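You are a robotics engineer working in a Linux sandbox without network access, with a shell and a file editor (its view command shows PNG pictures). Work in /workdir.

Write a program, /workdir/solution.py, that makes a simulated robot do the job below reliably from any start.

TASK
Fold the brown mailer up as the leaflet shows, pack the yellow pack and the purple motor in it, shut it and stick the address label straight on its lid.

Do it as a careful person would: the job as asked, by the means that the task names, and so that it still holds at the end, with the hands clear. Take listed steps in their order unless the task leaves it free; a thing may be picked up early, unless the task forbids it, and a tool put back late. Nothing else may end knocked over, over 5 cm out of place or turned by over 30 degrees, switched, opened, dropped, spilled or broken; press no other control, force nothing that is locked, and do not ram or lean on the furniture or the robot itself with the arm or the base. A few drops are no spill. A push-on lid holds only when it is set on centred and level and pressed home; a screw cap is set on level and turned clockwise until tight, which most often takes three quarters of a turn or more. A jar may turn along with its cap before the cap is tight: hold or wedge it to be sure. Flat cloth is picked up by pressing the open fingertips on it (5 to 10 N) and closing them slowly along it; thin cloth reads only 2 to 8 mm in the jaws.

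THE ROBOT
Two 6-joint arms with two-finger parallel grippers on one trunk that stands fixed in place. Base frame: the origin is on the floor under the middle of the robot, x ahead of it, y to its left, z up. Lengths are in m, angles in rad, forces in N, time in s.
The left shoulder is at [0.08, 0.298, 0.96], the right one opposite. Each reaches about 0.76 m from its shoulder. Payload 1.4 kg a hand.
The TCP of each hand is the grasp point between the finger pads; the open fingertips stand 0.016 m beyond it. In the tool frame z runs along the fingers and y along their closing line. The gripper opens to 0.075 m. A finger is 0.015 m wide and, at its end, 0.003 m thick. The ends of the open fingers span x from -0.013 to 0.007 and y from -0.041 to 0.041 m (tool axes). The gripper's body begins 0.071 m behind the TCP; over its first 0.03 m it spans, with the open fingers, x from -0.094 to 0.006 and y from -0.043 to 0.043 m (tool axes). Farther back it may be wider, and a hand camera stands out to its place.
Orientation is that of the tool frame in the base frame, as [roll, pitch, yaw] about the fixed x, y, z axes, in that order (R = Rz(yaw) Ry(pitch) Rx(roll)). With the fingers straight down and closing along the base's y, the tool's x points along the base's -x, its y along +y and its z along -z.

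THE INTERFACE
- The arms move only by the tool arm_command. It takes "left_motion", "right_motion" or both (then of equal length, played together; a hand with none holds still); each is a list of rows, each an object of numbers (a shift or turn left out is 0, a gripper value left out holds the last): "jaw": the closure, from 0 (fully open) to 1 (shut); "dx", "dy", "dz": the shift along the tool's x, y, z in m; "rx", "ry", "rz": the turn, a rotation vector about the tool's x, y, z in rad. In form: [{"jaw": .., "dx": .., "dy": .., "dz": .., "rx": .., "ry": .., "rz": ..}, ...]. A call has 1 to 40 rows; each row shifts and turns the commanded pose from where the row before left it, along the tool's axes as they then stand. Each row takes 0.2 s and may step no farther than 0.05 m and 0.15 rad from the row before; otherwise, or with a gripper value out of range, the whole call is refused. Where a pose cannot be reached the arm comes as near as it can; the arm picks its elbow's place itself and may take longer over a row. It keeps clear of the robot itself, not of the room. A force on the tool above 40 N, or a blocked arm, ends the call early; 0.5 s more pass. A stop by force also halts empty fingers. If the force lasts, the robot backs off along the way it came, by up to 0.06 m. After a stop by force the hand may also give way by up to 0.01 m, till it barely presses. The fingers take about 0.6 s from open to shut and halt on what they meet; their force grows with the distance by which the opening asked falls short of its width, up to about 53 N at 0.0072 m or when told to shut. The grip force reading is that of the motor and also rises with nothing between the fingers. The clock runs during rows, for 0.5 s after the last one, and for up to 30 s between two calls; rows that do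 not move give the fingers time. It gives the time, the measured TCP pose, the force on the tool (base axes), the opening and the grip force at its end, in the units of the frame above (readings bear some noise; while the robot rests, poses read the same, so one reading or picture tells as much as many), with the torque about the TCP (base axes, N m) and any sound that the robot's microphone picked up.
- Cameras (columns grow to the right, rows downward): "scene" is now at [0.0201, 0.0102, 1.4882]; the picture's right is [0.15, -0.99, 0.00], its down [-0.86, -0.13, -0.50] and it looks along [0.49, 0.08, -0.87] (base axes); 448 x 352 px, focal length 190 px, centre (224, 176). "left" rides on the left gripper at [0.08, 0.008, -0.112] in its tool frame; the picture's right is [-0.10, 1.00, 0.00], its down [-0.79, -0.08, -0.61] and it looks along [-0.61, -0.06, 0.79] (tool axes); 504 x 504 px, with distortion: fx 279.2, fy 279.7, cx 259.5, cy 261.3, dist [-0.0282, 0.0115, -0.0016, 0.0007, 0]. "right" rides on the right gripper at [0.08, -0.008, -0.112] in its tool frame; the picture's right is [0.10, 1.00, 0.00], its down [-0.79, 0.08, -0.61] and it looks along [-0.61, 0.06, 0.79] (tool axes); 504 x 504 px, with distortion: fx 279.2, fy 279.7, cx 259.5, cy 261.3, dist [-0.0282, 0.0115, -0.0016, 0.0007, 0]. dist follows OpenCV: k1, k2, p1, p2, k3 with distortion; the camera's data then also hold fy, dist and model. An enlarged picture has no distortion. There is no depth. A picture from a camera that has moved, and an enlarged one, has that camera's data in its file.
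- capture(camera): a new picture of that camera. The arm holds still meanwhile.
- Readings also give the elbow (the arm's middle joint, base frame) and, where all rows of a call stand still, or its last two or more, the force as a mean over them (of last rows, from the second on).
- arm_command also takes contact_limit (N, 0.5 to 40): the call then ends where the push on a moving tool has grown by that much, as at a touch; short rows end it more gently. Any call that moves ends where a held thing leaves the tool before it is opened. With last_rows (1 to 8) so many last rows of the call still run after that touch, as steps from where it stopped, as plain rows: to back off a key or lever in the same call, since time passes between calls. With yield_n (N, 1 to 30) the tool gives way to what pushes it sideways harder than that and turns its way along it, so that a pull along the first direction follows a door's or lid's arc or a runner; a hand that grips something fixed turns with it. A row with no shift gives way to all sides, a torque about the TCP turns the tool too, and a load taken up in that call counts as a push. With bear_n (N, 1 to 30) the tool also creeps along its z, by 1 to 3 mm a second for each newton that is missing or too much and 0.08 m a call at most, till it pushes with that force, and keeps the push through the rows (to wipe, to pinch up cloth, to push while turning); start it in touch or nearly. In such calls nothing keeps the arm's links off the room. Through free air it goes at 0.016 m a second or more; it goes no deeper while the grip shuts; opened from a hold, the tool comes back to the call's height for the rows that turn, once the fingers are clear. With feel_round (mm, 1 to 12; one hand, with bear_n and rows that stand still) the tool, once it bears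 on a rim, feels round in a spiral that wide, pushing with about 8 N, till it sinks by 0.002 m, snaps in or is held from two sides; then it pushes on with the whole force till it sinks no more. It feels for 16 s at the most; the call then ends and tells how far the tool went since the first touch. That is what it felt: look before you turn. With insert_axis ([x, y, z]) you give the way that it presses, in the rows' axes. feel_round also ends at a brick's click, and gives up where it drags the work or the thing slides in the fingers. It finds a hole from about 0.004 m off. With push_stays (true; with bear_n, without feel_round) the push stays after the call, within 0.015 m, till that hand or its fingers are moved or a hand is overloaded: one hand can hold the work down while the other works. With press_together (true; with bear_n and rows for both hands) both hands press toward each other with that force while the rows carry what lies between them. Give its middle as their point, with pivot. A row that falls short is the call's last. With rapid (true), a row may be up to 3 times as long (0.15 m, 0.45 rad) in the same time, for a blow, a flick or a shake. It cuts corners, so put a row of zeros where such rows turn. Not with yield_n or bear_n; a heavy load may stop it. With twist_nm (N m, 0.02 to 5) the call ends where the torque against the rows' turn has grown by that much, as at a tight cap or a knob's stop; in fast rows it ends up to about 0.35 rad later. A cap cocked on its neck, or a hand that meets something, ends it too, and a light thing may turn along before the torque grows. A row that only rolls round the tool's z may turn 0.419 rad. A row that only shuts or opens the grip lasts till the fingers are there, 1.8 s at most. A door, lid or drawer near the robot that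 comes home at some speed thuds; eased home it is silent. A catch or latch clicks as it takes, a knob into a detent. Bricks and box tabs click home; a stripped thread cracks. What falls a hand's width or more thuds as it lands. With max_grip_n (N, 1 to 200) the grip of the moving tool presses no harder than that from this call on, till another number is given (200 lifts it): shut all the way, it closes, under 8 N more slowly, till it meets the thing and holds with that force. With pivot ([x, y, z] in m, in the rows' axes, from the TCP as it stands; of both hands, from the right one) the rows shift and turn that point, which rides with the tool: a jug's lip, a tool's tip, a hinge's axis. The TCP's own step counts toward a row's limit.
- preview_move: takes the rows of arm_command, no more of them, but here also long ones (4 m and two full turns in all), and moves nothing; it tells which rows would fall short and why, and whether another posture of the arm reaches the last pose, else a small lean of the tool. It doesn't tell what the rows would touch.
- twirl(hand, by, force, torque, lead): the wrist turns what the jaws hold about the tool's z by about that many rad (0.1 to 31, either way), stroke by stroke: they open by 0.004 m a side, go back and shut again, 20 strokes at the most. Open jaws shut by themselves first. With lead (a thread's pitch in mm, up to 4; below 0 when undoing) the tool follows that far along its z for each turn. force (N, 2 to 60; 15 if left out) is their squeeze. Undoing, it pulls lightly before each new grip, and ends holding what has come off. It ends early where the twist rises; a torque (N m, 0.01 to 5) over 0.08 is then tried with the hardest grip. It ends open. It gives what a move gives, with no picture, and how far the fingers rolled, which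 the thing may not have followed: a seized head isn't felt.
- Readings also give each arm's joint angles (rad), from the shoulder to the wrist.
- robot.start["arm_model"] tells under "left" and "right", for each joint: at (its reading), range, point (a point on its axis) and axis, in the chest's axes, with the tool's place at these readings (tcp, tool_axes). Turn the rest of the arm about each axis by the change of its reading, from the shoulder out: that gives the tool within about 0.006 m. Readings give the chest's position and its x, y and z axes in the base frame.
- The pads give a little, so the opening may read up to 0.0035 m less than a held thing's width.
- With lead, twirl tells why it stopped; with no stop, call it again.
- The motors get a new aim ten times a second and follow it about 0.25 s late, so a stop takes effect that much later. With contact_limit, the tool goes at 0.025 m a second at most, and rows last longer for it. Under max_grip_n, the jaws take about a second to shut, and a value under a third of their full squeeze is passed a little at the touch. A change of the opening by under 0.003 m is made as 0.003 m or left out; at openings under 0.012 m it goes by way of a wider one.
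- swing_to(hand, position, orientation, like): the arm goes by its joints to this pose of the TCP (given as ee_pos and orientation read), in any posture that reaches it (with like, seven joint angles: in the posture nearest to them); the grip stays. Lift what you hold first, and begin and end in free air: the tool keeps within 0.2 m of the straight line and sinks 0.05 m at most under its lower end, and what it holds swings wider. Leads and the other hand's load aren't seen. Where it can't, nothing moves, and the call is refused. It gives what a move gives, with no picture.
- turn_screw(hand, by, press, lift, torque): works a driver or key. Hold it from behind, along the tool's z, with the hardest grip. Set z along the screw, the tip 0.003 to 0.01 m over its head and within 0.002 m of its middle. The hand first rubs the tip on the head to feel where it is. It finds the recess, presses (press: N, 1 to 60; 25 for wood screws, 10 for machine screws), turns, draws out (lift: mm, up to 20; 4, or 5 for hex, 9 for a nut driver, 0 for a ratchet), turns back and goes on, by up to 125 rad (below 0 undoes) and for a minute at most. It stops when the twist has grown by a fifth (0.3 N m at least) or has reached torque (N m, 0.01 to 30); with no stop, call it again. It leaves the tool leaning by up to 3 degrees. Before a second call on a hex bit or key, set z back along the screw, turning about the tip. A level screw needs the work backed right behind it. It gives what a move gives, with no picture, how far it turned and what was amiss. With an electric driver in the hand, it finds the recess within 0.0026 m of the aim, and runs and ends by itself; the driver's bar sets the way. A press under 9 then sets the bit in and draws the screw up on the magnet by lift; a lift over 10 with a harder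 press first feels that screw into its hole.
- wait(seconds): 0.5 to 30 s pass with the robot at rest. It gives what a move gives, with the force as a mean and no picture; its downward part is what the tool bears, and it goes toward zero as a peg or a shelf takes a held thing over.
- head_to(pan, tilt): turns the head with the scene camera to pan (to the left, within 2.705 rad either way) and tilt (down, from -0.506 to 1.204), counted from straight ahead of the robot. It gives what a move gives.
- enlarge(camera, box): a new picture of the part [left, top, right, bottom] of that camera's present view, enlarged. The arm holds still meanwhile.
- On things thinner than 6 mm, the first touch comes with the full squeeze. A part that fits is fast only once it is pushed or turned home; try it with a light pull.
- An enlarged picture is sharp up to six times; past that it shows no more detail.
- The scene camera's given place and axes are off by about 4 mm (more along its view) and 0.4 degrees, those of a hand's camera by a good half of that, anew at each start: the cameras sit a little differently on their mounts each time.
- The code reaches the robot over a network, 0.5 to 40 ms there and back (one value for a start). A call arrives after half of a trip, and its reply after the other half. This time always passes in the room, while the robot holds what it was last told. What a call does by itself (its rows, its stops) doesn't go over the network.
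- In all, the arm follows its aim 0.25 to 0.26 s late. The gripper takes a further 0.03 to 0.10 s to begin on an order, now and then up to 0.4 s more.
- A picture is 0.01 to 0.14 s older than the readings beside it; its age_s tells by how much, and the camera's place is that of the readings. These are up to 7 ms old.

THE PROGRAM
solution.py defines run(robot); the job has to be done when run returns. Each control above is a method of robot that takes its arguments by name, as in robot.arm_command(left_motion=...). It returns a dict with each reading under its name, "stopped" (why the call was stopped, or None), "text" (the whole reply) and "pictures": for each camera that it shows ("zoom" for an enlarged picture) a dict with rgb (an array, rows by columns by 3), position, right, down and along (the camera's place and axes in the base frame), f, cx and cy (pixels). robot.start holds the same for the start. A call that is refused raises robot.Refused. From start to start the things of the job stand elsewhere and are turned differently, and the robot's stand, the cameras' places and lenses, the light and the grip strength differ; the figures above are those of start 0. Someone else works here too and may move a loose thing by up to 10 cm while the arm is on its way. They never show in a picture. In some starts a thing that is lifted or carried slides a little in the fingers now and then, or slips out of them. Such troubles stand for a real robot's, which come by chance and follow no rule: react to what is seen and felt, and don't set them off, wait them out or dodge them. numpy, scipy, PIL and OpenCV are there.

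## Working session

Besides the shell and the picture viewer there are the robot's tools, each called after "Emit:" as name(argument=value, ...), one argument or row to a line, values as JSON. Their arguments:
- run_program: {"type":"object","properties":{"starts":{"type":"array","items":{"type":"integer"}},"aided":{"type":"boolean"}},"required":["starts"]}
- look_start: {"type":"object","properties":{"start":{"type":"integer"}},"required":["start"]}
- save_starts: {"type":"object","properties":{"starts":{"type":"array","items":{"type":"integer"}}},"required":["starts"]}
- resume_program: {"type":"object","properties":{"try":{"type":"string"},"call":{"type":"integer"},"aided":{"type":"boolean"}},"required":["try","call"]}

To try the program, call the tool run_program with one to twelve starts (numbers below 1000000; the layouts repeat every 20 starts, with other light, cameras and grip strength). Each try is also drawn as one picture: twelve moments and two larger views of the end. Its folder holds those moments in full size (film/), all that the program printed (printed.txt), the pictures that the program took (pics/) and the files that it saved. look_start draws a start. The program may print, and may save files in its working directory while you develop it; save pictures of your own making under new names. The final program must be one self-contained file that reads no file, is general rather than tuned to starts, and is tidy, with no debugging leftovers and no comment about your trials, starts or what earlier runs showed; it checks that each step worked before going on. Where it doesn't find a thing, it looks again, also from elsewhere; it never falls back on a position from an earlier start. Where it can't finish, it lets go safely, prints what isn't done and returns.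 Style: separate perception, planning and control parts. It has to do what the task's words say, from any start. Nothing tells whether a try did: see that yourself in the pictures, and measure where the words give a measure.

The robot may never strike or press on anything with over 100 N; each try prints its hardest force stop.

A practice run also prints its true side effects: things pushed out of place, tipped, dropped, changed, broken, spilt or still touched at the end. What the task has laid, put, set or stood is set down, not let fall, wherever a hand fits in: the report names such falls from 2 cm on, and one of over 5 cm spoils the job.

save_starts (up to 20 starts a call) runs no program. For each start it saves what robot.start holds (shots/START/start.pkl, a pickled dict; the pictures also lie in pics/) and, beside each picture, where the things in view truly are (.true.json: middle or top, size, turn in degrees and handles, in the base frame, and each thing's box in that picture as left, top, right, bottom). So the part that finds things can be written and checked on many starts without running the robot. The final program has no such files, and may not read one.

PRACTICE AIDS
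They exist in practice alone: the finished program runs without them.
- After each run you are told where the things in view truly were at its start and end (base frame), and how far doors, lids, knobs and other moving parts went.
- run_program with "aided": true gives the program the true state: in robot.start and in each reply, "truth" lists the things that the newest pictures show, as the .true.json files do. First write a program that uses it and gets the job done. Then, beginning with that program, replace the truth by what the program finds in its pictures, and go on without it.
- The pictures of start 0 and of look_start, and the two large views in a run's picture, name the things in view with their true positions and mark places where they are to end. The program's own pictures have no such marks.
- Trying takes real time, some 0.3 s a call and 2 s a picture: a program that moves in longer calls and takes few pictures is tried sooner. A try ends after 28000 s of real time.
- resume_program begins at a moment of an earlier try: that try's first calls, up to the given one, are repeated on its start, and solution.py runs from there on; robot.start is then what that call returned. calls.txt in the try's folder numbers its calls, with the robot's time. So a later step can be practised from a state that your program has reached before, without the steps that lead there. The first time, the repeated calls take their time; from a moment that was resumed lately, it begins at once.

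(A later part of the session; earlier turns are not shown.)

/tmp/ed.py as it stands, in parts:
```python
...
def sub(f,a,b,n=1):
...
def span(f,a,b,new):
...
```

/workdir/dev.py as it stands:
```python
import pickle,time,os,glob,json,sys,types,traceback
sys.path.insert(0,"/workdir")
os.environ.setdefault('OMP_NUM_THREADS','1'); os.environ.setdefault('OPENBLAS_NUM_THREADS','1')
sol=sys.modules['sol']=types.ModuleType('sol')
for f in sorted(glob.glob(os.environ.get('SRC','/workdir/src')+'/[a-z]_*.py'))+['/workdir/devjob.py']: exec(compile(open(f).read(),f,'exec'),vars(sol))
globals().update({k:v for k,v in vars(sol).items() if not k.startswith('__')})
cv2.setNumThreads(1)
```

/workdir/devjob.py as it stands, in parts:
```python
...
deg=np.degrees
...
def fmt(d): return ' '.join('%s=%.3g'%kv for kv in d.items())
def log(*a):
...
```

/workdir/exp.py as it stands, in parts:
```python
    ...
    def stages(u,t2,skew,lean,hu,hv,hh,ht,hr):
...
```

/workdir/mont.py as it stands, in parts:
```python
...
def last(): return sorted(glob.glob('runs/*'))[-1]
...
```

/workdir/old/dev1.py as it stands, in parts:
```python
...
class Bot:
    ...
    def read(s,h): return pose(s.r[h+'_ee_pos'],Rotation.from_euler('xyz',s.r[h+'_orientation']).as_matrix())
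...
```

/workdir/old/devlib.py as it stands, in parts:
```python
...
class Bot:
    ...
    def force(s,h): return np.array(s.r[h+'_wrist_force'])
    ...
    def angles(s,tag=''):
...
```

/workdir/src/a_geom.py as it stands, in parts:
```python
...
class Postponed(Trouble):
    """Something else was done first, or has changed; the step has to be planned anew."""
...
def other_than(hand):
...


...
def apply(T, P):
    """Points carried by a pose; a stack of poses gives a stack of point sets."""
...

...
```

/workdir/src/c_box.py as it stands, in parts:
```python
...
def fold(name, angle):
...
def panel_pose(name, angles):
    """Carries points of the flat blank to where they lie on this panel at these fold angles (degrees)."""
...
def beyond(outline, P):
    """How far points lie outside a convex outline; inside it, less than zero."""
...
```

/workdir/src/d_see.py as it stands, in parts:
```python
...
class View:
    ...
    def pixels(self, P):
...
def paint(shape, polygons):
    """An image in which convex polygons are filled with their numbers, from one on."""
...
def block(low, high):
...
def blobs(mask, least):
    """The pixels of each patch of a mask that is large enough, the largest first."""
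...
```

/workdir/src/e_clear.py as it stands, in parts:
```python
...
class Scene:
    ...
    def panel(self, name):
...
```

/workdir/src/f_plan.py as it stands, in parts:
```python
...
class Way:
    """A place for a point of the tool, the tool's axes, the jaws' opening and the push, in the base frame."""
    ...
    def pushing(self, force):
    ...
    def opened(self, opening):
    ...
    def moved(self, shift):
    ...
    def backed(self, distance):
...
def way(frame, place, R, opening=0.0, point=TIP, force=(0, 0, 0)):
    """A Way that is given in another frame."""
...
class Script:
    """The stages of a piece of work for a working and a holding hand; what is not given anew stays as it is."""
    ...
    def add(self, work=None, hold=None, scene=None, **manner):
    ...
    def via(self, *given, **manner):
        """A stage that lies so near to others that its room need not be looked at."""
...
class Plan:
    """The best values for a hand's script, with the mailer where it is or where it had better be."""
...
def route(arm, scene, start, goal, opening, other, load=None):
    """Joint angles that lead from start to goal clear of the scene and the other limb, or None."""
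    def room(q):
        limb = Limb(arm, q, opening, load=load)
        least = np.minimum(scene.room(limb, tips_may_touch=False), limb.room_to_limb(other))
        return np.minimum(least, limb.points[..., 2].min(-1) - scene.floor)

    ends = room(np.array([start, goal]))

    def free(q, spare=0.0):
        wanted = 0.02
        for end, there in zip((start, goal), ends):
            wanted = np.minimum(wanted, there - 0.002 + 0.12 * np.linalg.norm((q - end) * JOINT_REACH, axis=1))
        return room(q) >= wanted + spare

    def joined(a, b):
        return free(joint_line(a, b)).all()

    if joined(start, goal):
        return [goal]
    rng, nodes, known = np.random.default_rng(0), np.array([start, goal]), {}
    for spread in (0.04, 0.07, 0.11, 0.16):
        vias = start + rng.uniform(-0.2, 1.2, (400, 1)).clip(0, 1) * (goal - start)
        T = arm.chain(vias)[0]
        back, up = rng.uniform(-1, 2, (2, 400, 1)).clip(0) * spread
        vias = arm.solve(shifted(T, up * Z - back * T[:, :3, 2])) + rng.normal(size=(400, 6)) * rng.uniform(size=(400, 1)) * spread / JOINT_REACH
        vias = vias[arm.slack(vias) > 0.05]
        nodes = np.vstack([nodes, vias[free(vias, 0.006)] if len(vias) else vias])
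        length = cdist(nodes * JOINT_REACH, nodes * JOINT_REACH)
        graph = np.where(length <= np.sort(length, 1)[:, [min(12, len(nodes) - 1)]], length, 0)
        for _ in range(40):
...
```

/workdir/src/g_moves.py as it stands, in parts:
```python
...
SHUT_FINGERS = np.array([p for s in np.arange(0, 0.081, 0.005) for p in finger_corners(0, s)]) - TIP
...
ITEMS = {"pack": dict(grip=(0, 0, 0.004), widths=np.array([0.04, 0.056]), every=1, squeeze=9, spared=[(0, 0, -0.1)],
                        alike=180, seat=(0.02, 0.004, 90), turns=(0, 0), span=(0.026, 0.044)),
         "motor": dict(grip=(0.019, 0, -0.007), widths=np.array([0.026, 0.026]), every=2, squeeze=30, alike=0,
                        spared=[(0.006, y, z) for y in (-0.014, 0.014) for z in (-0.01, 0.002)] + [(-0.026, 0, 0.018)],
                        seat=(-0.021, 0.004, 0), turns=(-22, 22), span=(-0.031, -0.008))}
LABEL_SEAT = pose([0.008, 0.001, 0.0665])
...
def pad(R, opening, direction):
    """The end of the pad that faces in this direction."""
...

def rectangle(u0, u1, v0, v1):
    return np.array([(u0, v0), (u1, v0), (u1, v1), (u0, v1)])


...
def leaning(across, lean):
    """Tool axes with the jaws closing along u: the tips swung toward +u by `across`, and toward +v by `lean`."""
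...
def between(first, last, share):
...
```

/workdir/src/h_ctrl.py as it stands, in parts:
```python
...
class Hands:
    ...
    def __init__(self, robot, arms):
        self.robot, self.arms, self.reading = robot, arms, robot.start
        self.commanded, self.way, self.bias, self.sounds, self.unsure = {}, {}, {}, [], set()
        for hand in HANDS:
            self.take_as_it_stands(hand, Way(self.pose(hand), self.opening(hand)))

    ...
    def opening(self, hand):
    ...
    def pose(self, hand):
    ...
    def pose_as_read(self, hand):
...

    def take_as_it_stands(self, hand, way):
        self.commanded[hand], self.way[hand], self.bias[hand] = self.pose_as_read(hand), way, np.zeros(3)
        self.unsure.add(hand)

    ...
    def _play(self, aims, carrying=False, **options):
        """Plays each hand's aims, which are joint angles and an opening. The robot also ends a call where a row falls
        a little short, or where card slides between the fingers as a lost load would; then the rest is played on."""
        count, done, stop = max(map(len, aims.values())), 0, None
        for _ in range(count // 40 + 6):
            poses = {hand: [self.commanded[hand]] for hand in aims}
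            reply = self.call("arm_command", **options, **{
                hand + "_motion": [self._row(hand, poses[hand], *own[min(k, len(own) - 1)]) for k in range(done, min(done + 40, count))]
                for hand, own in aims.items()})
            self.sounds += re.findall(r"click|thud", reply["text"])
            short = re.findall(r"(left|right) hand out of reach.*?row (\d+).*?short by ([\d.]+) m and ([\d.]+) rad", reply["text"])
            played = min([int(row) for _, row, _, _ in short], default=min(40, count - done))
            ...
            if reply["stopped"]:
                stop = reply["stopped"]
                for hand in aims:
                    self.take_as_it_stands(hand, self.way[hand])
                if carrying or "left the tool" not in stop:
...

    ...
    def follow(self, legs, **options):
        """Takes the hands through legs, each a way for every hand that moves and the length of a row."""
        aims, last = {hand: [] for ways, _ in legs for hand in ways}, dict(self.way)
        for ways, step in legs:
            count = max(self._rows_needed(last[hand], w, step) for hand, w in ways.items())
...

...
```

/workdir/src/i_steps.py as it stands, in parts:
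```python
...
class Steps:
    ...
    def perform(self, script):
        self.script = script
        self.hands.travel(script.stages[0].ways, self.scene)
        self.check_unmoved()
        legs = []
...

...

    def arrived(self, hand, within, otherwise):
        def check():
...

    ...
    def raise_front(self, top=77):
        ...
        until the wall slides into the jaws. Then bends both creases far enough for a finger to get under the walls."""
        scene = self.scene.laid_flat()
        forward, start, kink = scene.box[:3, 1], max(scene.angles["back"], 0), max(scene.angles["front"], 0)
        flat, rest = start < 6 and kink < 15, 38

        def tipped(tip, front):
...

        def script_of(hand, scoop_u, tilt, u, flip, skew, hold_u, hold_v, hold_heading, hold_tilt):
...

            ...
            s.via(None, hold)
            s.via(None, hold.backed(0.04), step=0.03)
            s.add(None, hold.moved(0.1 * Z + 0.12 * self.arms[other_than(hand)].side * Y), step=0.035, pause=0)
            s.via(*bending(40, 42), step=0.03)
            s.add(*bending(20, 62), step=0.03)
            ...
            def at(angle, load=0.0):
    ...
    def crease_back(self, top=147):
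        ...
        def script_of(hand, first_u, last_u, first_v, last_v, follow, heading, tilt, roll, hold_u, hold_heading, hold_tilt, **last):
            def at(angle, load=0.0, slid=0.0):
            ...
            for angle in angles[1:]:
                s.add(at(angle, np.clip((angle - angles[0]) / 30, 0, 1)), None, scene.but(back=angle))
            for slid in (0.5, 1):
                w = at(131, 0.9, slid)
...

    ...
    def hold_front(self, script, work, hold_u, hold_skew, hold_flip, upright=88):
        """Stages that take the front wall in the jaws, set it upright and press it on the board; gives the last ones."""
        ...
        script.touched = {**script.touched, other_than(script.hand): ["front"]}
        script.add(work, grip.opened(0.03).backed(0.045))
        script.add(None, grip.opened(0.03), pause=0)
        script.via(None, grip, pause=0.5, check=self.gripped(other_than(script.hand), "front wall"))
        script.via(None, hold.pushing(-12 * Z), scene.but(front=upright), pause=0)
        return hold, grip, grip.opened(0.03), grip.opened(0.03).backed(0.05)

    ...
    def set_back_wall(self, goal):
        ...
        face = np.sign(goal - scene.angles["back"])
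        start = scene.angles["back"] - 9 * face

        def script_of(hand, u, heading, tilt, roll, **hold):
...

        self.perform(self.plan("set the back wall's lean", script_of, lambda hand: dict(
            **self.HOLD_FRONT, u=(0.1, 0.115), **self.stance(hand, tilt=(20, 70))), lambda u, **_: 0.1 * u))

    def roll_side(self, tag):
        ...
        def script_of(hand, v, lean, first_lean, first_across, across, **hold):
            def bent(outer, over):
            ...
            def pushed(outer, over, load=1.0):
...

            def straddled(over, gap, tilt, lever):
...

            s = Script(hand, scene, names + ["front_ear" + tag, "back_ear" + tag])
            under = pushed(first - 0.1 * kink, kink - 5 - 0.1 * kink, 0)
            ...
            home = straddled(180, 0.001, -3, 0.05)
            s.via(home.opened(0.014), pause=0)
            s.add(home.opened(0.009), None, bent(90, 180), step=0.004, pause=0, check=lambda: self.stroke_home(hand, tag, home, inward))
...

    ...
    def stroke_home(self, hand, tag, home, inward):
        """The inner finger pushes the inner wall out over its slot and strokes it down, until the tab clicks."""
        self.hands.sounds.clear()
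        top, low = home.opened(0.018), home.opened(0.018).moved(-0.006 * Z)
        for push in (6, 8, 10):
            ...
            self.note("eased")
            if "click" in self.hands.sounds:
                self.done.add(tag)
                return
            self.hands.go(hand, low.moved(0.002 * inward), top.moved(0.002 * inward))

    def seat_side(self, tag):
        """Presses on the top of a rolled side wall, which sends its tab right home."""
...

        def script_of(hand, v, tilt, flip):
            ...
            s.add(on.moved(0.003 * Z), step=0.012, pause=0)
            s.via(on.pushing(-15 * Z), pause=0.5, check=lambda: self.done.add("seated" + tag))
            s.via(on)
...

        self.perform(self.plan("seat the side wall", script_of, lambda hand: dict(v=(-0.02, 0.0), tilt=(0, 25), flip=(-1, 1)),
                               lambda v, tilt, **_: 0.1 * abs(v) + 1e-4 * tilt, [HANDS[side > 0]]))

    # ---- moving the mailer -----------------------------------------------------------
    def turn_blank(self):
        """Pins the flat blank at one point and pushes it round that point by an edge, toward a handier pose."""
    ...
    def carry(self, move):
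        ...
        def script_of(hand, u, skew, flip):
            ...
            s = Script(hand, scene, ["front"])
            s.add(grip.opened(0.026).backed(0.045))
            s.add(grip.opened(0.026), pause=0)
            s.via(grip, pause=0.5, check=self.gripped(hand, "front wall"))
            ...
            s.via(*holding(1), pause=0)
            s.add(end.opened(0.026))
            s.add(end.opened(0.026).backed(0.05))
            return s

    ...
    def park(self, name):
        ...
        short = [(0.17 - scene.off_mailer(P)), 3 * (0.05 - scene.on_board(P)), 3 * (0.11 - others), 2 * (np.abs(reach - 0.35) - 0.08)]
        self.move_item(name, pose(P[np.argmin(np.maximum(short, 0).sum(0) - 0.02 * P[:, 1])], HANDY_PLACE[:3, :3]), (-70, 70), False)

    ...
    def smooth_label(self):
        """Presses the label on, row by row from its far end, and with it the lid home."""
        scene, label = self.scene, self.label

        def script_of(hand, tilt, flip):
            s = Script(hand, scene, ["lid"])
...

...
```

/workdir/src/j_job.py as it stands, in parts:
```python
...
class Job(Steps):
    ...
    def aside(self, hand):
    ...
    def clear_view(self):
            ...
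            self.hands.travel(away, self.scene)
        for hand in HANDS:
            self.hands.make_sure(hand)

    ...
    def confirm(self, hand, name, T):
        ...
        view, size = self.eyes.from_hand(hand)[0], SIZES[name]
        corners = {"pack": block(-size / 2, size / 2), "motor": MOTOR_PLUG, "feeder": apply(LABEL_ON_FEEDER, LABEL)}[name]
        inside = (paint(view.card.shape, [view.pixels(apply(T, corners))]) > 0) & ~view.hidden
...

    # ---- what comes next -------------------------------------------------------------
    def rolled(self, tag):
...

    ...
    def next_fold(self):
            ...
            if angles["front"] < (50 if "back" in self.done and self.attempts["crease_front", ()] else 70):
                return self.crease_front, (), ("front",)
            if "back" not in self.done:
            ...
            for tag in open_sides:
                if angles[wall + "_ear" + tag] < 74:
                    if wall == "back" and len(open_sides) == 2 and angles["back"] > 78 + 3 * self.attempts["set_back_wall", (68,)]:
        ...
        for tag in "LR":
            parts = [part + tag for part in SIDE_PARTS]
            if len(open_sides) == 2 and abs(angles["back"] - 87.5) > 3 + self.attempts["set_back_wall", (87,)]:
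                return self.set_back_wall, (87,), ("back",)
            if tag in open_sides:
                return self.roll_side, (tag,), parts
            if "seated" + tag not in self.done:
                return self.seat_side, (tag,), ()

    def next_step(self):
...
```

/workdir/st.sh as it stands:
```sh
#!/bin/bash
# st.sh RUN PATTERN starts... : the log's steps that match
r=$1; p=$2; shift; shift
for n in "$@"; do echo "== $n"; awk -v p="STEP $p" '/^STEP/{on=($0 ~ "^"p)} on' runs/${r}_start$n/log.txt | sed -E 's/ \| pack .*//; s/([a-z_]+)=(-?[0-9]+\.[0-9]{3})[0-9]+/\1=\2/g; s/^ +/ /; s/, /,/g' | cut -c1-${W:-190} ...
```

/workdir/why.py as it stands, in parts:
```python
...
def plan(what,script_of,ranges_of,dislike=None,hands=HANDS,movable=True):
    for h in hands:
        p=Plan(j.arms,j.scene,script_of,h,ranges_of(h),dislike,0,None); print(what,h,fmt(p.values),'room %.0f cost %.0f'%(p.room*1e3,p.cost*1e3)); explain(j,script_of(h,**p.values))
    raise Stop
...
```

```bash
cd /workdir && W=200 ./st.sh 076 '(set_back_wall 87|roll_side L)' 15 | sed -E 's/F\[[^]]*\]//g; s/ r o[0-9]+ e\[[^]]*\]//; s/[fb]eR=[-0-9(!)]+//g' | head -36 | cut -c1-170
```

```text
== 15
STEP set_back_wall 87 try 0 call 199 t=492
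 plan set the back wall's lean right hold_u=0.045 hold_skew=-2.61 hold_flip=0.136 u=0.1 heading=159 tilt=65.1 roll=-140 room 19 cost 13 5s 
 1 c202  l o30 e[-1,-1,2]  | 506 155 -85.0 front=80 back=72 feL=96 beL=76  
 2 c204  l o2 e[0,0,2]  | 506 155 -85.0 front=79 back=72 feL=96 beL=76  
 3 c205  l o2 e[-1,0,1]  | 506 155 -85.0 front=87 back=72 feL=96 beL=76  
 5 c207  l o2 e[-2,0,1]  | 506 155 -85.0 front=87 back=84 feL=96 beL=76  
 11 c208  l o29 e[-2,0,-2]  | 506 155 -85.0 front=81 back=84 feL=96 beL=76  
 look p210 503 158 -84.5 front=79 back=84 feL=97 beL=75   
STEP roll_side L try 0 call 211 t=521
 plan roll the side wall left v=-0.018 lean=18.3 first_lean=35 first_across=45 across=31.6 hold_u=0.049 hold_skew=28.7 hold_flip=-0.888 room 10 cost 13 9s 
 1 c214 l o12 e[-1,2,1]   | 506 155 -85.0 front=81 back=84 feL=96  
 2 c216 l o12 e[-1,2,1]   | 507 155 -85.0 front=80 back=84 feL=96  
 3 c217 l o12 e[-1,2,1]   | 507 155 -85.0 front=88 back=84 feL=96  
 7 c218 l o12 e[-1,-2,0]   | 506 151 -85.0 front=89 back=84 feL=96 outerL=19 topL=8 innerL=8  
 8 c219 l o12 e[0,-2,1]   | 506 151 -86.0 front=89 back=84 outerL=18 topL=10 innerL=9  
 18 c220 l o36 e[0,-3,2]   | 506 151 -86.0 front=89 back=81 feL=93 beL=89 outerL=88 topL=82 innerL=68  
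 19 c221 l o29 e[-1,-4,0]   | 506 151 -86.0 front=89 back=81 feL=92 beL=89 outerL=89 topL=81 innerL=78  
 20 c222 l o22 e[-1,-3,0]   | 506 151 -86.0 front=89 back=81 feL=90 beL=89 outerL=89 topL=80 innerL=87  
 TEXT 223 arm_command ['stopped in row 1 (left hand): the held thing left the tool; the commanded pose is now the measured one']
 21 c224 l o13 e[-1,-5,-1]   | 507 151 -86.0 front=89 back=81 feL=90 beL=89 outerL=90 topL=70 innerL=106  
 TEXT 225 arm_command ['stopped in row 1 (left hand): the held thing left the tool; the commanded pose is now the measured one']
 22 c226 l o10 e[-1,-4,-2]   | 507 151 -86.0 front=88 back=81 feL=90 beL=90 outerL=90 topL=69 innerL=111  
 stroke c227 l o19 e[0,2,1]   | 507 151 -85.0 front=88 back=81 feL=90 beL=90 outerL=90 topL=71 innerL=109  
 eased c228 l o18 e[-1,1,0]   | 507 151 -85.0 front=88 back=81 feL=90 beL=90 outerL=90 topL=71 innerL=109  
 stroke c230 l o19 e[-4,3,-1]   | 507 151 -85.0 front=88 back=81 feL=90 beL=90 outerL=90 topL=72 innerL=108  
 eased c231 l o18 e[-4,1,-3]   | 507 151 -85.0 front=88 back=81 feL=90 beL=90 outerL=90 topL=72 innerL=108  
 stroke c233 l o19 e[-6,7,1]   | 506 156 -85.0 front=88 back=81 feL=90 beL=90 outerL=90 topL=73 innerL=108  
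 eased c234 l o18 e[-6,5,-1]   | 506 156 -85.0 front=88 back=81 feL=90 beL=90 outerL=90 topL=73 innerL=107  
 23 c236 l o30 e[-3,1,-2]   | 506 156 -85.0 front=88 back=82 feL=90 beL=90 outerL=90 topL=72 innerL=107  
 24 c237 l o30 e[-1,1,-3]   | 506 156 -85.0 front=88 back=81 feL=90 beL=90 outerL=90 topL=72 innerL=107  
 28 c238 l o30 e[-2,2,-3]   | 506 156 -85.0 front=81 back=81 feL=90 beL=89 outerL=90 topL=72 innerL=107  
 look p242 503 159 -84.5 front=80 back=82 feL=96(!90) beL=75(!89) outerL=89 topL=90(!72) innerL=90(!107)   
```

```bash
cd /workdir && cat > t3.py <<'E'
exec(open('/workdir/dev.py').read())
import re
for f in sorted(glob.glob('runs/07[36]_start*/log.txt')):
    L=open(f).read().split('STEP ')
    for k,s in enumerate(L):
        if not s.startswith('crease_back'): continue
        m=re.search(r'\n +1[23] c.*back=(\d+)(.*)',s); p=re.search(r'plan fold the back wall (\w+) (.*) room',s); b0=re.findall(r'look.* back=(\d+)',L[k-1])
        if not m or 'move the mailer' in s: continue
        v={a:float(b) for a,b in re.findall(r'(\w+)=(\S+)',p[2])}; side=1 if p[1]=='left' else -1; a0=float(b0[-1])-4; o=[]
        for angle in (a0+5,50,70,90):
            R=rot(X*rad(v['follow']*(angle-147)))@aim(v['heading'],v['tilt'],v['roll']); u,vv=between((v['first_u'],v['first_v']),(v['last_u'],v['last_v']),np.interp(angle,[a0,100],[0,1]))
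            F=panel_pose('lid',{**dict.fromkeys(HINGES,0),'back':angle}); R=F[:3,:3].T@R; P=vec(-side*u,vv,0)+SHUT_FINGERS@R.T
            d=np.minimum(beyond(OUTLINES['wing'+'RL'[side>0]],P),np.minimum(beyond(OUTLINES['lid'],P),beyond(OUTLINES['tuck'],P)))
            c=P[np.argmax(P[:,2]-3*np.maximum(d,0))]; o.append('%3.0f,%3.0f r%.2f s%2.0f'%(abs(c[0])*1e3,c[1]*1e3,(abs(c[0])-.0724)/(c[1]-.0515),deg(np.arctan2(c[2],abs(c[0])-u))))
        w=re.search(r'wing.=(-?\d+)',s.split('look')[-1])
        print(f[5:16],p[1][0],'h%.0f t%.0f r%.0f u%.0f'%(v['heading'],v['tilt'],v['roll'],v['first_u']*1e3),' | '.join(o),'=>',m[1],w and w[1])
E
python t3.py
```

```text
073_start0/ l h6 t56 r-74 u54  80,205 r0.05 s48 | 126,191 r0.39 s21 | 100,199 r0.19 s20 |  78,205 r0.04 s21 => 149 None
073_start11 l h28 t57 r-62 u59  89,204 r0.11 s60 | 125,179 r0.42 s35 | 109,197 r0.25 s36 |  79,205 r0.04 s39 => 144 None
073_start3/ r h137 t67 r-97 u61  88,205 r0.10 s66 | 127,185 r0.41 s36 | 107,196 r0.24 s37 |  92,203 r0.13 s37 => 160 None
073_start5/ r h160 t55 r-119 u50 113,196 r0.28 s33 |  99,200 r0.18 s33 |  85,205 r0.08 s33 |  71,206 r-0.01 s35 => 149 None
073_start6/ r h135 t60 r-146 u82 129,165 r0.50 s54 | 126,176 r0.43 s54 | 105,198 r0.22 s55 |  77,208 r0.03 s60 => 156 None
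073_start7/ r h131 t68 r-131 u93 111,196 r0.27 s68 | 129,167 r0.49 s50 | 124,186 r0.38 s51 |  93,202 r0.14 s52 => 160 9
073_start8/ r h140 t58 r-122 u64 125,174 r0.42 s43 | 122,182 r0.38 s44 | 114,195 r0.29 s43 |  93,200 r0.14 s42 => 147 None
076_start0/ l h11 t39 r-61 u57 117,191 r0.32 s37 | 107,198 r0.24 s35 |  87,204 r0.10 s30 |  72,207 r-0.00 s26 => 142 None
076_start12 r h149 t61 r-116 u51 119,193 r0.33 s35 | 110,197 r0.26 s35 |  86,203 r0.09 s36 |  70,207 r-0.01 s37 => 141 None
076_start14 r h124 t64 r-148 u90 125,158 r0.49 s60 | 123,170 r0.43 s61 | 114,195 r0.29 s62 |  82,207 r0.06 s65 => 59 None
076_start14 r h138 t64 r-127 u82 105,199 r0.22 s64 | 126,167 r0.47 s44 | 127,188 r0.40 s46 |  93,203 r0.14 s49 => 142 17
076_start15 r h166 t62 r-30 u82 112,193 r0.28 s39 | 102,197 r0.20 s38 |  86,201 r0.09 s36 |  73,206 r0.00 s34 => 140 None
076_start16 r h126 t62 r-146 u91 118,195 r0.31 s70 | 125,158 r0.50 s57 | 115,180 r0.33 s60 |  98,201 r0.17 s60 => 52 None
076_start16 r h145 t70 r-101 u77 120,175 r0.39 s58 | 120,178 r0.37 s58 |  99,201 r0.18 s57 | 126,188 r0.39 s32 => 141 9
076_start18 r h132 t59 r-143 u83 129,164 r0.50 s54 | 123,177 r0.41 s55 | 104,198 r0.21 s56 |  74,207 r0.01 s59 => 38 None
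076_start18 r h139 t66 r-109 u86 120,183 r0.36 s64 | 107,199 r0.23 s64 | 128,184 r0.42 s39 |  94,200 r0.15 s40 => 141 -19
076_start19 r h138 t54 r-131 u95 123,186 r0.38 s68 | 105,197 r0.22 s69 | 127,186 r0.40 s49 |  94,201 r0.15 s50 => 141 None
076_start2/ l h332 t68 r238 u56  76,205 r0.02 s32 |  70,213 r-0.01 s20 |  26,183 r-0.35 s71 |  10,183 r-0.47 s69 => 142 None
076_start4/ r h155 t70 r-118 u95 128,190 r0.41 s49 | 107,197 r0.23 s51 | 124,181 r0.40 s30 | 101,199 r0.19 s32 => 140 7
```

```bash
cd /workdir && cp -r src src_v3 && cat ed.py && cat > e1.py <<'E'
from ed import *
S='src/i_steps.py'; J='src/j_job.py'; C='src/h_ctrl.py'; P='src/f_plan.py'; G='src/g_moves.py'
sub(S,'''        scene, label = self.scene, self.label

        def script_of(hand, tilt, flip):''','''        scene = self.scene
        label = scene.box @ pose(np.r_[apply(inv(scene.box), self.label[:3, 3])[:2], LABEL_SEAT[2, 3]])

        def script_of(hand, tilt, flip):''')
span(J,'''        corners = {"pack": block''','''    # ---- what comes next''','''        corners, colour = {"pack": (block(-size / 2, size / 2), view.yellow), "motor": (MOTOR_BODY, view.purple),
                           "feeder": (apply(LABEL_ON_FEEDER, LABEL), view.white)}[name]
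        expected = paint(colour.shape, [view.pixels(apply(T, corners))]) * ~view.hidden
        patches = blobs(colour & (cv2.dilate(expected, np.ones((25, 25))) > 0), 20)
        shown = paint(colour.shape, [np.vstack(patches)] if patches else [])
        self.bare = 1 - (shown * expected).sum() / (expected.sum() + 1)
        if self.bare > 0.35 + 0.1 * self.attempt:
            raise Postponed(f"the {name} has been moved")

''')
sub(G,'seat=(-0.021, 0.004, 0), turns=(-22, 22)','seat=(-0.023, 0.004, -90), turns=(-180, 180)')
sub(S,'''HANDY_PLACE[:3, :3]), (-70, 70), False)''','''scene.box[:3, :3] @ rot(Z * rad(ITEMS[name]["seat"][2]))),
                       (-70, 70), False)''')
# routes
sub(P,'''    def free(q, spare=0.0):
        wanted = 0.02
''','''    def free(q, spare=0.0):
        wanted = berth
''')
sub(P,'''    ends = room(np.array([start, goal]))
''','''    ends, berth = room(np.array([start, goal])), WANTED_ROOM
''')
sub(P,'''    for spread in (0.04, 0.07, 0.11, 0.16):
''','''    for spread, berth in ((0.04, 0.02), (0.07, 0.02), (0.11, 0.02), (0.16, 0.016), (0.03, 0.012), (0.07, 0.008), (0.2, 0.004)):
        known = known if berth == WANTED_ROOM else {edge: True for edge in known if known[edge]}
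''')
# holder's retreat
sub(S,'''            s.via(None, hold.backed(0.04), step=0.03)
            s.add(None, hold.moved(0.1 * Z + 0.12 * self.arms[other_than(hand)].side * Y), step=0.035, pause=0)
''','''            s.add(None, hold.backed(0.02), pause=0)
            s.via(None, self.aside(other_than(hand)), free=True)
''')
# stops
sub(C,'''        self.commanded[hand], self.way[hand], self.bias[hand] = self.pose_as_read(hand), way, np.zeros(3)
        self.unsure.add(hand)''','''        self.commanded[hand] = self.pose_as_read(hand)
        self.unsure.add(hand)''')
sub(C,'def take_as_it_stands(self, hand, way):','def take_as_it_stands(self, hand):')
sub(C,'''            self.take_as_it_stands(hand, Way(self.pose(hand), self.opening(hand)))''','''            self.way[hand], self.bias[hand] = Way(self.pose(hand), self.opening(hand)), np.zeros(3)
            self.take_as_it_stands(hand)''')
sub(C,'''                for hand in aims:
                    self.take_as_it_stands(hand, self.way[hand])''','''                for hand in HANDS:
                    self.take_as_it_stands(hand)''')
sub(C,'''        aims, last = {hand: [] for ways, _ in legs for hand in ways}, dict(self.way)
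''','''        last = dict(self.way)
        aims = {hand: [] for hand in HANDS if last[hand].force.any() or any(hand in ways for ways, _ in legs)}
''')
sub(J,'''return self.crease_front, (), ("front",)''','''return self.crease_front, (), ("front", "front_earL", "front_earR")''')
E
python e1.py && cat dry.py
```

```text
import re
def sub(f,a,b,n=1):
    s=open('/workdir/'+f).read(); assert s.count(a)>=1,(f,a[:60]); assert n!=1 or s.count(a)==1,(f,a[:60],s.count(a)); open('/workdir/'+f,'w').write(s.replace(a,b))
def span(f,a,b,new):
    s=open('/workdir/'+f).read(); i=s.index(a); k=s.index(b,i) if b else len(s); open('/workdir/'+f,'w').write(s[:i]+new+s[k:])
"""kinematic dry run of the whole job with perfect perception: python3 dry.py START [stop_step]"""
import os; os.environ['DRY']='1'
exec(open('/workdir/dev.py').read())
class Mock:
    class Refused(Exception): pass
    def __init__(s,n):
        s.start=pickle.load(open(f'/workdir/shots/{n}/start.pkl','rb')); s.A={h:Arm(s.start,h) for h in HANDS}
        s.T={h:pose(s.start[h+'_ee_pos'],Rotation.from_euler('xyz',s.start[h+'_orientation']).as_matrix()) for h in HANDS}
        s.r={k:v for k,v in s.start.items() if k not in('truth','pictures')}; s.r.update(text='',stopped=None)
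    def arm_command(s,left_motion=None,right_motion=None,**o):
        ms={h:m for h,m in (('left',left_motion),('right',right_motion)) if m}; s.r=dict(s.r)
        n=len(next(iter(ms.values()))); assert 1<=n<=40 and all(len(m)==n for m in ms.values())
        for k in range(n):
            for h,m in ms.items():
                x=np.array([m[k].get(c,0) for c in ('dx','dy','dz','rx','ry','rz')],float); s.T[h]=s.T[h]@twist(x); s.r[h+'_opening']=max(0.075*(1-m[k]['jaw']),.003)
        for h in ms:
            s.r[h+'_ee_pos']=s.T[h][:3,3].tolist(); s.r[h+'_orientation']=Rotation.from_matrix(s.T[h][:3,:3]).as_euler('xyz').tolist(); s.r[h+'_joint angles']=np.insert(s.A[h].solve(s.T[h]),2,0).tolist()
        s.r['t']+=0.2*n+0.5; return s.r
    def swing_to(s,**a): return s.r
    def wait(s,seconds): s.r=dict(s.r,t=s.r['t']+seconds); return s.r
def look(s,worked=(),o=()):
    s.clear_view()
    if s.scene.angles['back']==80: s.scene=s.scene.but(back=90)
    if 'label' in s.done: s.label=s.scene.box@LABEL_SEAT
    log('  look',brief(state_of(s.scene)),s.things())
Job.look=look
for m in 'note check_unmoved confirm find_closely'.split(): setattr(Job,m,lambda *a:None)
for m in 'arrived gripped'.split(): setattr(Job,m,lambda *a:(lambda:None))
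def dry_job(n):
    j=Job(Mock(n)); j.scene=start_scene(n); E=pickle.load(open('/workdir/errors72.pkl','rb'))
    for h in HANDS:
        if (n,h) in E: j.arms[h].set_errors(E[n,h]*np.repeat([1,1,0,0,0,0],3))
    os.makedirs(f'/tmp/dry{n}',exist_ok=True); os.chdir(f'/tmp/dry{n}'); return j
if __name__=='__main__':
    j=dry_job(int(sys.argv[1])); Job.stop=lambda j,k:k[0] in sys.argv[2:] or j.attempt>2
    try: j.work(); print('DONE',j.hands.reading['t'],time.process_time())
    except Stop: print('STOP')
```

```bash
cd /workdir && cat > e1.py <<'E'
from ed import *
S='src/i_steps.py'; J='src/j_job.py'; C='src/h_ctrl.py'; P='src/f_plan.py'; G='src/g_moves.py'
# pinch gap
sub(S,'''        script.add(work, grip.opened(0.03).backed(0.045))
        script.add(None, grip.opened(0.03), pause=0)
''','''        around = grip.opened(self.gape())
        script.add(work, around.backed(0.045))
        script.add(None, around, pause=0)
''')
sub(S,'return hold, grip, grip.opened(0.03), grip.opened(0.03).backed(0.05)','return hold, grip, around, around.backed(0.05)')
sub(S,'''            s.add(grip.opened(0.026).backed(0.045))
            s.add(grip.opened(0.026), pause=0)''','''            s.add(grip.opened(self.gape()).backed(0.045))
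            s.add(grip.opened(self.gape()), pause=0)''')
sub(S,'''            s.add(end.opened(0.026))
            s.add(end.opened(0.026).backed(0.05))''','''            s.add(end.opened(self.gape()))
            s.add(end.opened(self.gape()).backed(0.05))''')
sub(S,'''    def arrived(self''','''    def gape(self):
        """How wide the jaws come round the front wall, whose place is less sure while the blank can tip."""
        return 0.036 if "back" in self.done else 0.056

    def arrived(self''')
# wing lever
sub(G,'''def rectangle(u0''','''def sparing_wing(w, scene, tag):
    """A way that lifts the lid by a wing; it has no room where the wing's own crease would give before the back wall's."""
    P = apply(inv(scene.panel("lid")) @ w.T, SHUT_FINGERS + TIP)
    touch = np.argmax(P[..., 2] - 3 * np.maximum(beyond(OUTLINES["wing" + tag], P), 0), -1)
    u, v, _ = np.moveaxis(np.take_along_axis(P, touch[..., None, None], -2)[..., 0, :], -1, 0)
    w.room = 0.16 * (0.49 - (abs(u) - OUTLINES["lid"][0, 0]) / (v - BACK_CREASE[1]))
    return w


def rectangle(u0''')
sub(S,'''                s.add(at(angle, np.clip((angle - angles[0]) / 30, 0, 1)), None, scene.but(back=angle))
''','''                w, then = at(angle, np.clip((angle - angles[0]) / 30, 0, 1)), scene.but(back=angle)
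                s.add(sparing_wing(w, then, "RL"[int(side > 0)]), None, then)
''')
# back wall's lean
sub(S,'''        start = scene.angles["back"] - 9 * face
''','''        start, goal = scene.angles["back"] - 9 * face, goal + face * min(1 + 2 * self.attempt, 4)
        by_flat_wing = [hand for hand, tag in zip(HANDS, "LR") if abs(scene.angles["wing" + tag]) < 30]
''')
sub(S,'''lambda u, **_: 0.1 * u))''','''lambda u, **_: 0.1 * u, by_flat_wing or HANDS))''')
# roll variants
span(S,'''            s = Script(hand, scene, names + ["front_ear"''','''            s.via(home.opened(0.014), pause=0)''','''            def cupped(outer, load=1.0):
                R = leaning(-side * np.interp(outer, [50, 90], [first_across + 4, across]), lean)
                wall = fold(names[0], outer)
                return way(box, apply(wall, vec(side * 0.131, v, -CARD / 2)), R, 0.07, pad(R, 0.07, -side * X), 2.5 * load * wall[:3, 2])

            def stand_up():
                under = pushed(first - 0.1 * kink, kink - 5 - 0.1 * kink, 0)
                if flat:
                    s.via(None, held)
                    s.add(under.moved(-0.04 * inward), Way(tipping @ held.T), s.scene.but(tipping @ box))
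                    s.add(under)
                    s.add(pushed(first, kink + 10), held.pushing(-2 * Z), bent(first, kink + 10), step=0.008, pause=0)
                else:
                    s.add(under)
                s.via(None, held.pushing(-12 * Z), pause=0)
                for outer in np.linspace(first, 91, 5)[1:]:
                    s.add(pushed(outer, kink + 12), None, bent(outer, kink + 12))
                for over in (45, 70, 88):
                    if over > kink + 12:
                        s.add(pushed(90, over), None, bent(90, over), step=0.012)

            def stand_up_again():
                s.add(cupped(rest - 10, 0))
                for outer in np.linspace(rest, 91, 4):
                    s.add(cupped(outer), None, s.scene.but(**{names[0]: outer}), step=0.008)

            def roll_over():
                for over, gap, tilt, lever in ((112, 0.004, 18, 0.036), (130, 0.004, 10, 0.041), (150, 0.003, 3, 0.046)):
                    s.add(straddled(over, gap, tilt, lever), None, bent(90, over), step=0.008)
                s.stages[-1].pause, s.stages[-1].check = 0, self.arrived(hand, 0.02, "the fingers did not get round the side wall")
                s.via(straddled(160, 0.002, 0, 0.049), pause=0)
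                s.via(straddled(168, 0.001, -2, 0.052), pause=0)

            s, home = Script(hand, scene, names + ["front_ear" + tag, "back_ear" + tag]), straddled(180, 0.001, -3, 0.05)
            if self.rolled(tag):
                begin, phases = home.opened(0.034).backed(0.075), [lambda: s.add(home.opened(0.034).backed(0))]
            elif kink > 80:
                begin, phases = cupped(rest - 10).backed(0.05), [stand_up_again, roll_over]
            else:
                begin, phases = pushed(first - 0.1 * kink, kink - 5 - 0.1 * kink).moved(0.02 * Z - 0.04 * inward), [stand_up, roll_over]
            release = self.hold_front(s, begin, **hold)
            held = release[0]
            for phase in phases:
                phase()
''')
sub(S,'''        self.hands.sounds.clear()
        top, low''','''        for side in "LR":
            self.done.discard("seated" + side)
            self.attempts["seat_side", (side,)] = 0
        top, low''')
sub(S,'''            if "click" in self.hands.sounds:
                self.done.add(tag)
                return
''','''            if self.clicked(tag):
                return
''')
sub(S,'''    def seat_side(self, tag):''','''    def clicked(self, tag):
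        if "click" in self.hands.sounds:
            self.done.add(tag)
        return tag in self.done

    def seat_side(self, tag):''')
sub(S,''', pause=0.5, check=lambda: self.done.add("seated" + tag))''',''', pause=0.5, check=self.arrived(hand, 0.012, "the fingers missed the side wall"))''')
sub(S,'''1e-4 * tilt, [HANDS[side > 0]]))
''','''1e-4 * tilt, [HANDS[side > 0]]))
        self.done.add("seated" + tag)
        self.clicked(tag)
''')
sub(S,'''        self.script = script
''','''        self.script = script
        self.hands.sounds.clear()
''')
sub(J,'''                if angles[wall + "_ear" + tag] < 74:''','''                if angles[wall + "_ear" + tag] < (80 if self.attempts["fold_ear", (wall, tag)] < 2 and angles["outer" + tag] < 20 else 72):''')
sub(J,'''            parts = [part + tag for part in SIDE_PARTS]
            if len(open_sides) == 2 and abs(angles["back"] - 87.5) > 3 + self.attempts["set_back_wall", (87,)]:
                return self.set_back_wall, (87,), ("back",)
            if tag in open_sides:
                return self.roll_side, (tag,), parts
            if "seated" + tag not in self.done:
                return self.seat_side, (tag,), ()
''','''            if len(open_sides) == 2 and abs(angles["back"] - 88) > 2 + self.attempts["set_back_wall", (87,)]:
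                return self.set_back_wall, (87,), ("back",)
            loose = not open_sides and {tag, "seated" + tag} & self.done == {"seated" + tag} and self.attempts["roll_side", (tag,)] < 3
            if tag in open_sides or loose:
                return self.roll_side, (tag,), [part + tag for part in SIDE_PARTS]
            if "seated" + tag not in self.done:
                return self.seat_side, (tag,), ()
''')
E
python e1.py && cat > t4.py <<'E'
exec(open('/workdir/dev.py').read())
import re
os.environ['DRY']='1'
def marks(run,pat,starts):
    for n in starts:
        L=open(f'/workdir/runs/{run}_start{n}/log.txt').read().split('STEP ')
        for s in L[1:]:
            if re.match(pat,s) and 'move the mailer' not in s:
                c=int(re.search(r'call (\d+)',s)[1]); yield n,c,pickle.load(open(glob.glob(f'/workdir/runs/{run}_start{n}/mark_{c:03d}_*')[0],'rb'))
def replan(j,elsewhere=False):
    out=[]
    def plan(what,script_of,ranges_of,dislike=None,hands=HANDS,movable=True):
        ps=[Plan(j.arms,j.scene,script_of,h,ranges_of(h),dislike,0,None,elsewhere) for h in hands]; p=min(ps,key=lambda p:p.cost); p.script=script_of(p.hand,**p.values); out.append(p); raise Stop
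    j.plan=plan; j.find_closely=lambda n:None
    try: getattr(j,j.key[0])(*j.key[1])
    except Stop: return out[0]
if __name__=='__main__':
    for n,c,j in marks(sys.argv[1],sys.argv[2],sys.argv[3:]):
        p=replan(j,'ELSE' in os.environ); print(n,c,*j.key[1],p.hand,fmt({k.replace('last_','l').replace('first_','f'):v for k,v in p.values.items() if 'hold' not in k}),'room %.0f cost %.0f'%(p.room*1e3,p.cost*1e3),flush=True)
E
cp t4.py replan.py; (python replan.py 076 'crease_back try 0' 4 14 16 18 19 > /tmp/a.txt &  python replan.py 076 'pack motor try 0' 0 2 14 | head -5 > /tmp/b.txt; python replan.py 076 'roll_side R try 3' 19 >> /tmp/b.txt;  python replan.py 076 'smooth_label try 0' 0 2 >> /tmp/b.txt; wait); cat /tmp/a.txt /tmp/b.txt
```

```text
4 110 right fu=0.0945 lu=0.039 fv=0.167 lv=0.199 follow=0.112 heading=145 tilt=67.1 roll=-112 lheading=138 ltilt=35 lroll=-70.2 room 13 cost 49
14 92 right fu=0.0805 lu=0.0616 fv=0.189 lv=0.2 follow=0.0734 heading=132 tilt=54.8 roll=-151 lheading=149 ltilt=4.75 lroll=-161 room 11 cost 52
16 92 right fu=0.0939 lu=0.0518 fv=0.189 lv=0.182 follow=0.0576 heading=127 tilt=66 roll=-129 lheading=142 ltilt=46.9 lroll=-86.4 room 8 cost 72
18 92 right fu=0.0767 lu=0.0506 fv=0.184 lv=0.2 follow=0.153 heading=135 tilt=61.3 roll=-135 lheading=156 ltilt=4.85 lroll=-155 room 10 cost 50
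19 92 right fu=0.0854 lu=0.0579 fv=0.188 lv=0.179 follow=0.109 heading=128 tilt=54.5 roll=-147 lheading=156 ltilt=34.8 lroll=-80.2 room 10 cost 62
0 339 motor left quarter=1.47 tilt=22.6 lean=0.000564 turn=0.101 about=0.494 room 8 cost 10
2 370 motor left quarter=2.94 tilt=43.7 lean=-3.74e-05 turn=-177 about=0.998 room 10 cost 15
14 329 motor left quarter=1.2 tilt=23.7 lean=-0.000139 turn=0.00926 about=0.48 room 7 cost 11
0 444 left tilt=17 flip=-0.425 room 18 cost 3
2 500 right tilt=17.7 flip=-0.494 room 18 cost 3Traceback (most recent call last):
  File "/workdir/replan.py", line 19, in <module>
    p=replan(j,'ELSE' in os.environ); print(n,c,*j.key[1],p.hand,fmt({k.replace('last_','l').replace('first_','f'):v for k,v in p.values.items() if 'hold' not in k}),'room %.0f cost %.0f'%(p.room*1e3,p.cost*1e3),flush=True)
  File "/workdir/replan.py", line 15, in replan
    try: getattr(j,j.key[0])(*j.key[1])
         ~~~~~~~~~~~~~~~~~~~^^^^^^^^^^^
  File "/workdir/src/i_steps.py", line 393, in roll_side
    self.perform(self.plan("roll the side wall", script_of, lambda hand: dict(
                 ~~~~~~~~~^^^^^^^^^^^^^^^^^^^^^^^^^^^^^^^^^^^^^^^^^^^^^^^^^^^^
        v=(-0.025, 0.005), lean=(0, 45), first_lean=(0, 35), first_across=(45, 58), across=(25, 40), **self.HOLD_FRONT),
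        ^^^^^^^^^^^^^^^^^^^^^^^^^^^^^^^^^^^^^^^^^^^^^^^^^^^^^^^^^^^^^^^^^^^^^^^^^^^^^^^^^^^^^^^^^^^^^^^^^^^^^^^^^^^^^^^^
        lambda v, lean, **_: 0.1 * abs(v) + 1e-4 * lean, [HANDS[side > 0]]))
        ^^^^^^^^^^^^^^^^^^^^^^^^^^^^^^^^^^^^^^^^^^^^^^^^^^^^^^^^^^^^^^^^^^^
  File "/workdir/replan.py", line 13, in plan
    ps=[Plan(j.arms,j.scene,script_of,h,ranges_of(h),dislike,0,None,elsewhere) for h in hands]; p=min(ps,key=lambda p:p.cost); p.script=script_of(p.hand,**p.values); out.append(p); raise Stop
        ~~~~^^^^^^^^^^^^^^^^^^^^^^^^^^^^^^^^^^^^^^^^^^^^^^^^^^^^^^^^^^^^^^^^^^
  File "/workdir/src/f_plan.py", line 160, in __init__
    values, self.room, self.cost = breed(judge, {**ranges, **RELOCATIONS} if elsewhere else ranges, seed, hint, 26 if elsewhere else 16)
                                   ~~~~~^^^^^^^^^^^^^^^^^^^^^^^^^^^^^^^^^^^^^^^^^^^^^^^^^^^^^^^^^^^^^^^^^^^^^^^^^^^^^^^^^^^^^^^^^^^^^^^^
  File "/workdir/src/f_plan.py", line 119, in breed
    least, cost = judge(dict(zip(ranges, values.T)), best[-1, -1] if turn else np.inf)
                  ~~~~~^^^^^^^^^^^^^^^^^^^^^^^^^^^^^^^^^^^^^^^^^^^^^^^^^^^^^^^^^^^^^^^
  File "/workdir/src/f_plan.py", line 158, in judge
    return leeway(arms, script_of(hand, **own).stages, cost + awkwardness(moves[-1] @ scene.box), limit, elsewhere and moves)
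                        ~~~~~~~~~^^^^^^^^^^^^^
  File "/workdir/src/i_steps.py", line 373, in script_of
    s, home = Script(hand, scene, names + ["front_ear" + tag, "back_ear" + tag]), straddled(180, 0.001, -3, 0.05)
                                                                                  ~~~~~~~~~^^^^^^^^^^^^^^^^^^^^^^
  File "/workdir/src/i_steps.py", line 335, in straddled
    tip = apply(panel_pose(names[2], bent(90, over).angles), vec(side * (0.155 + lever), 0, -CARD / 2))
                                     ~~~~^^^^^^^^^^
  File "/workdir/src/i_steps.py", line 326, in bent
    return s.scene.but(box, **dict(zip(names, (outer, min(0.7 * over, 90), max(0.3 * over, over - 90)))))
           ^
NameError: cannot access free variable 's' where it is not associated with a value in enclosing scope. Did you mean: 'os'?
```

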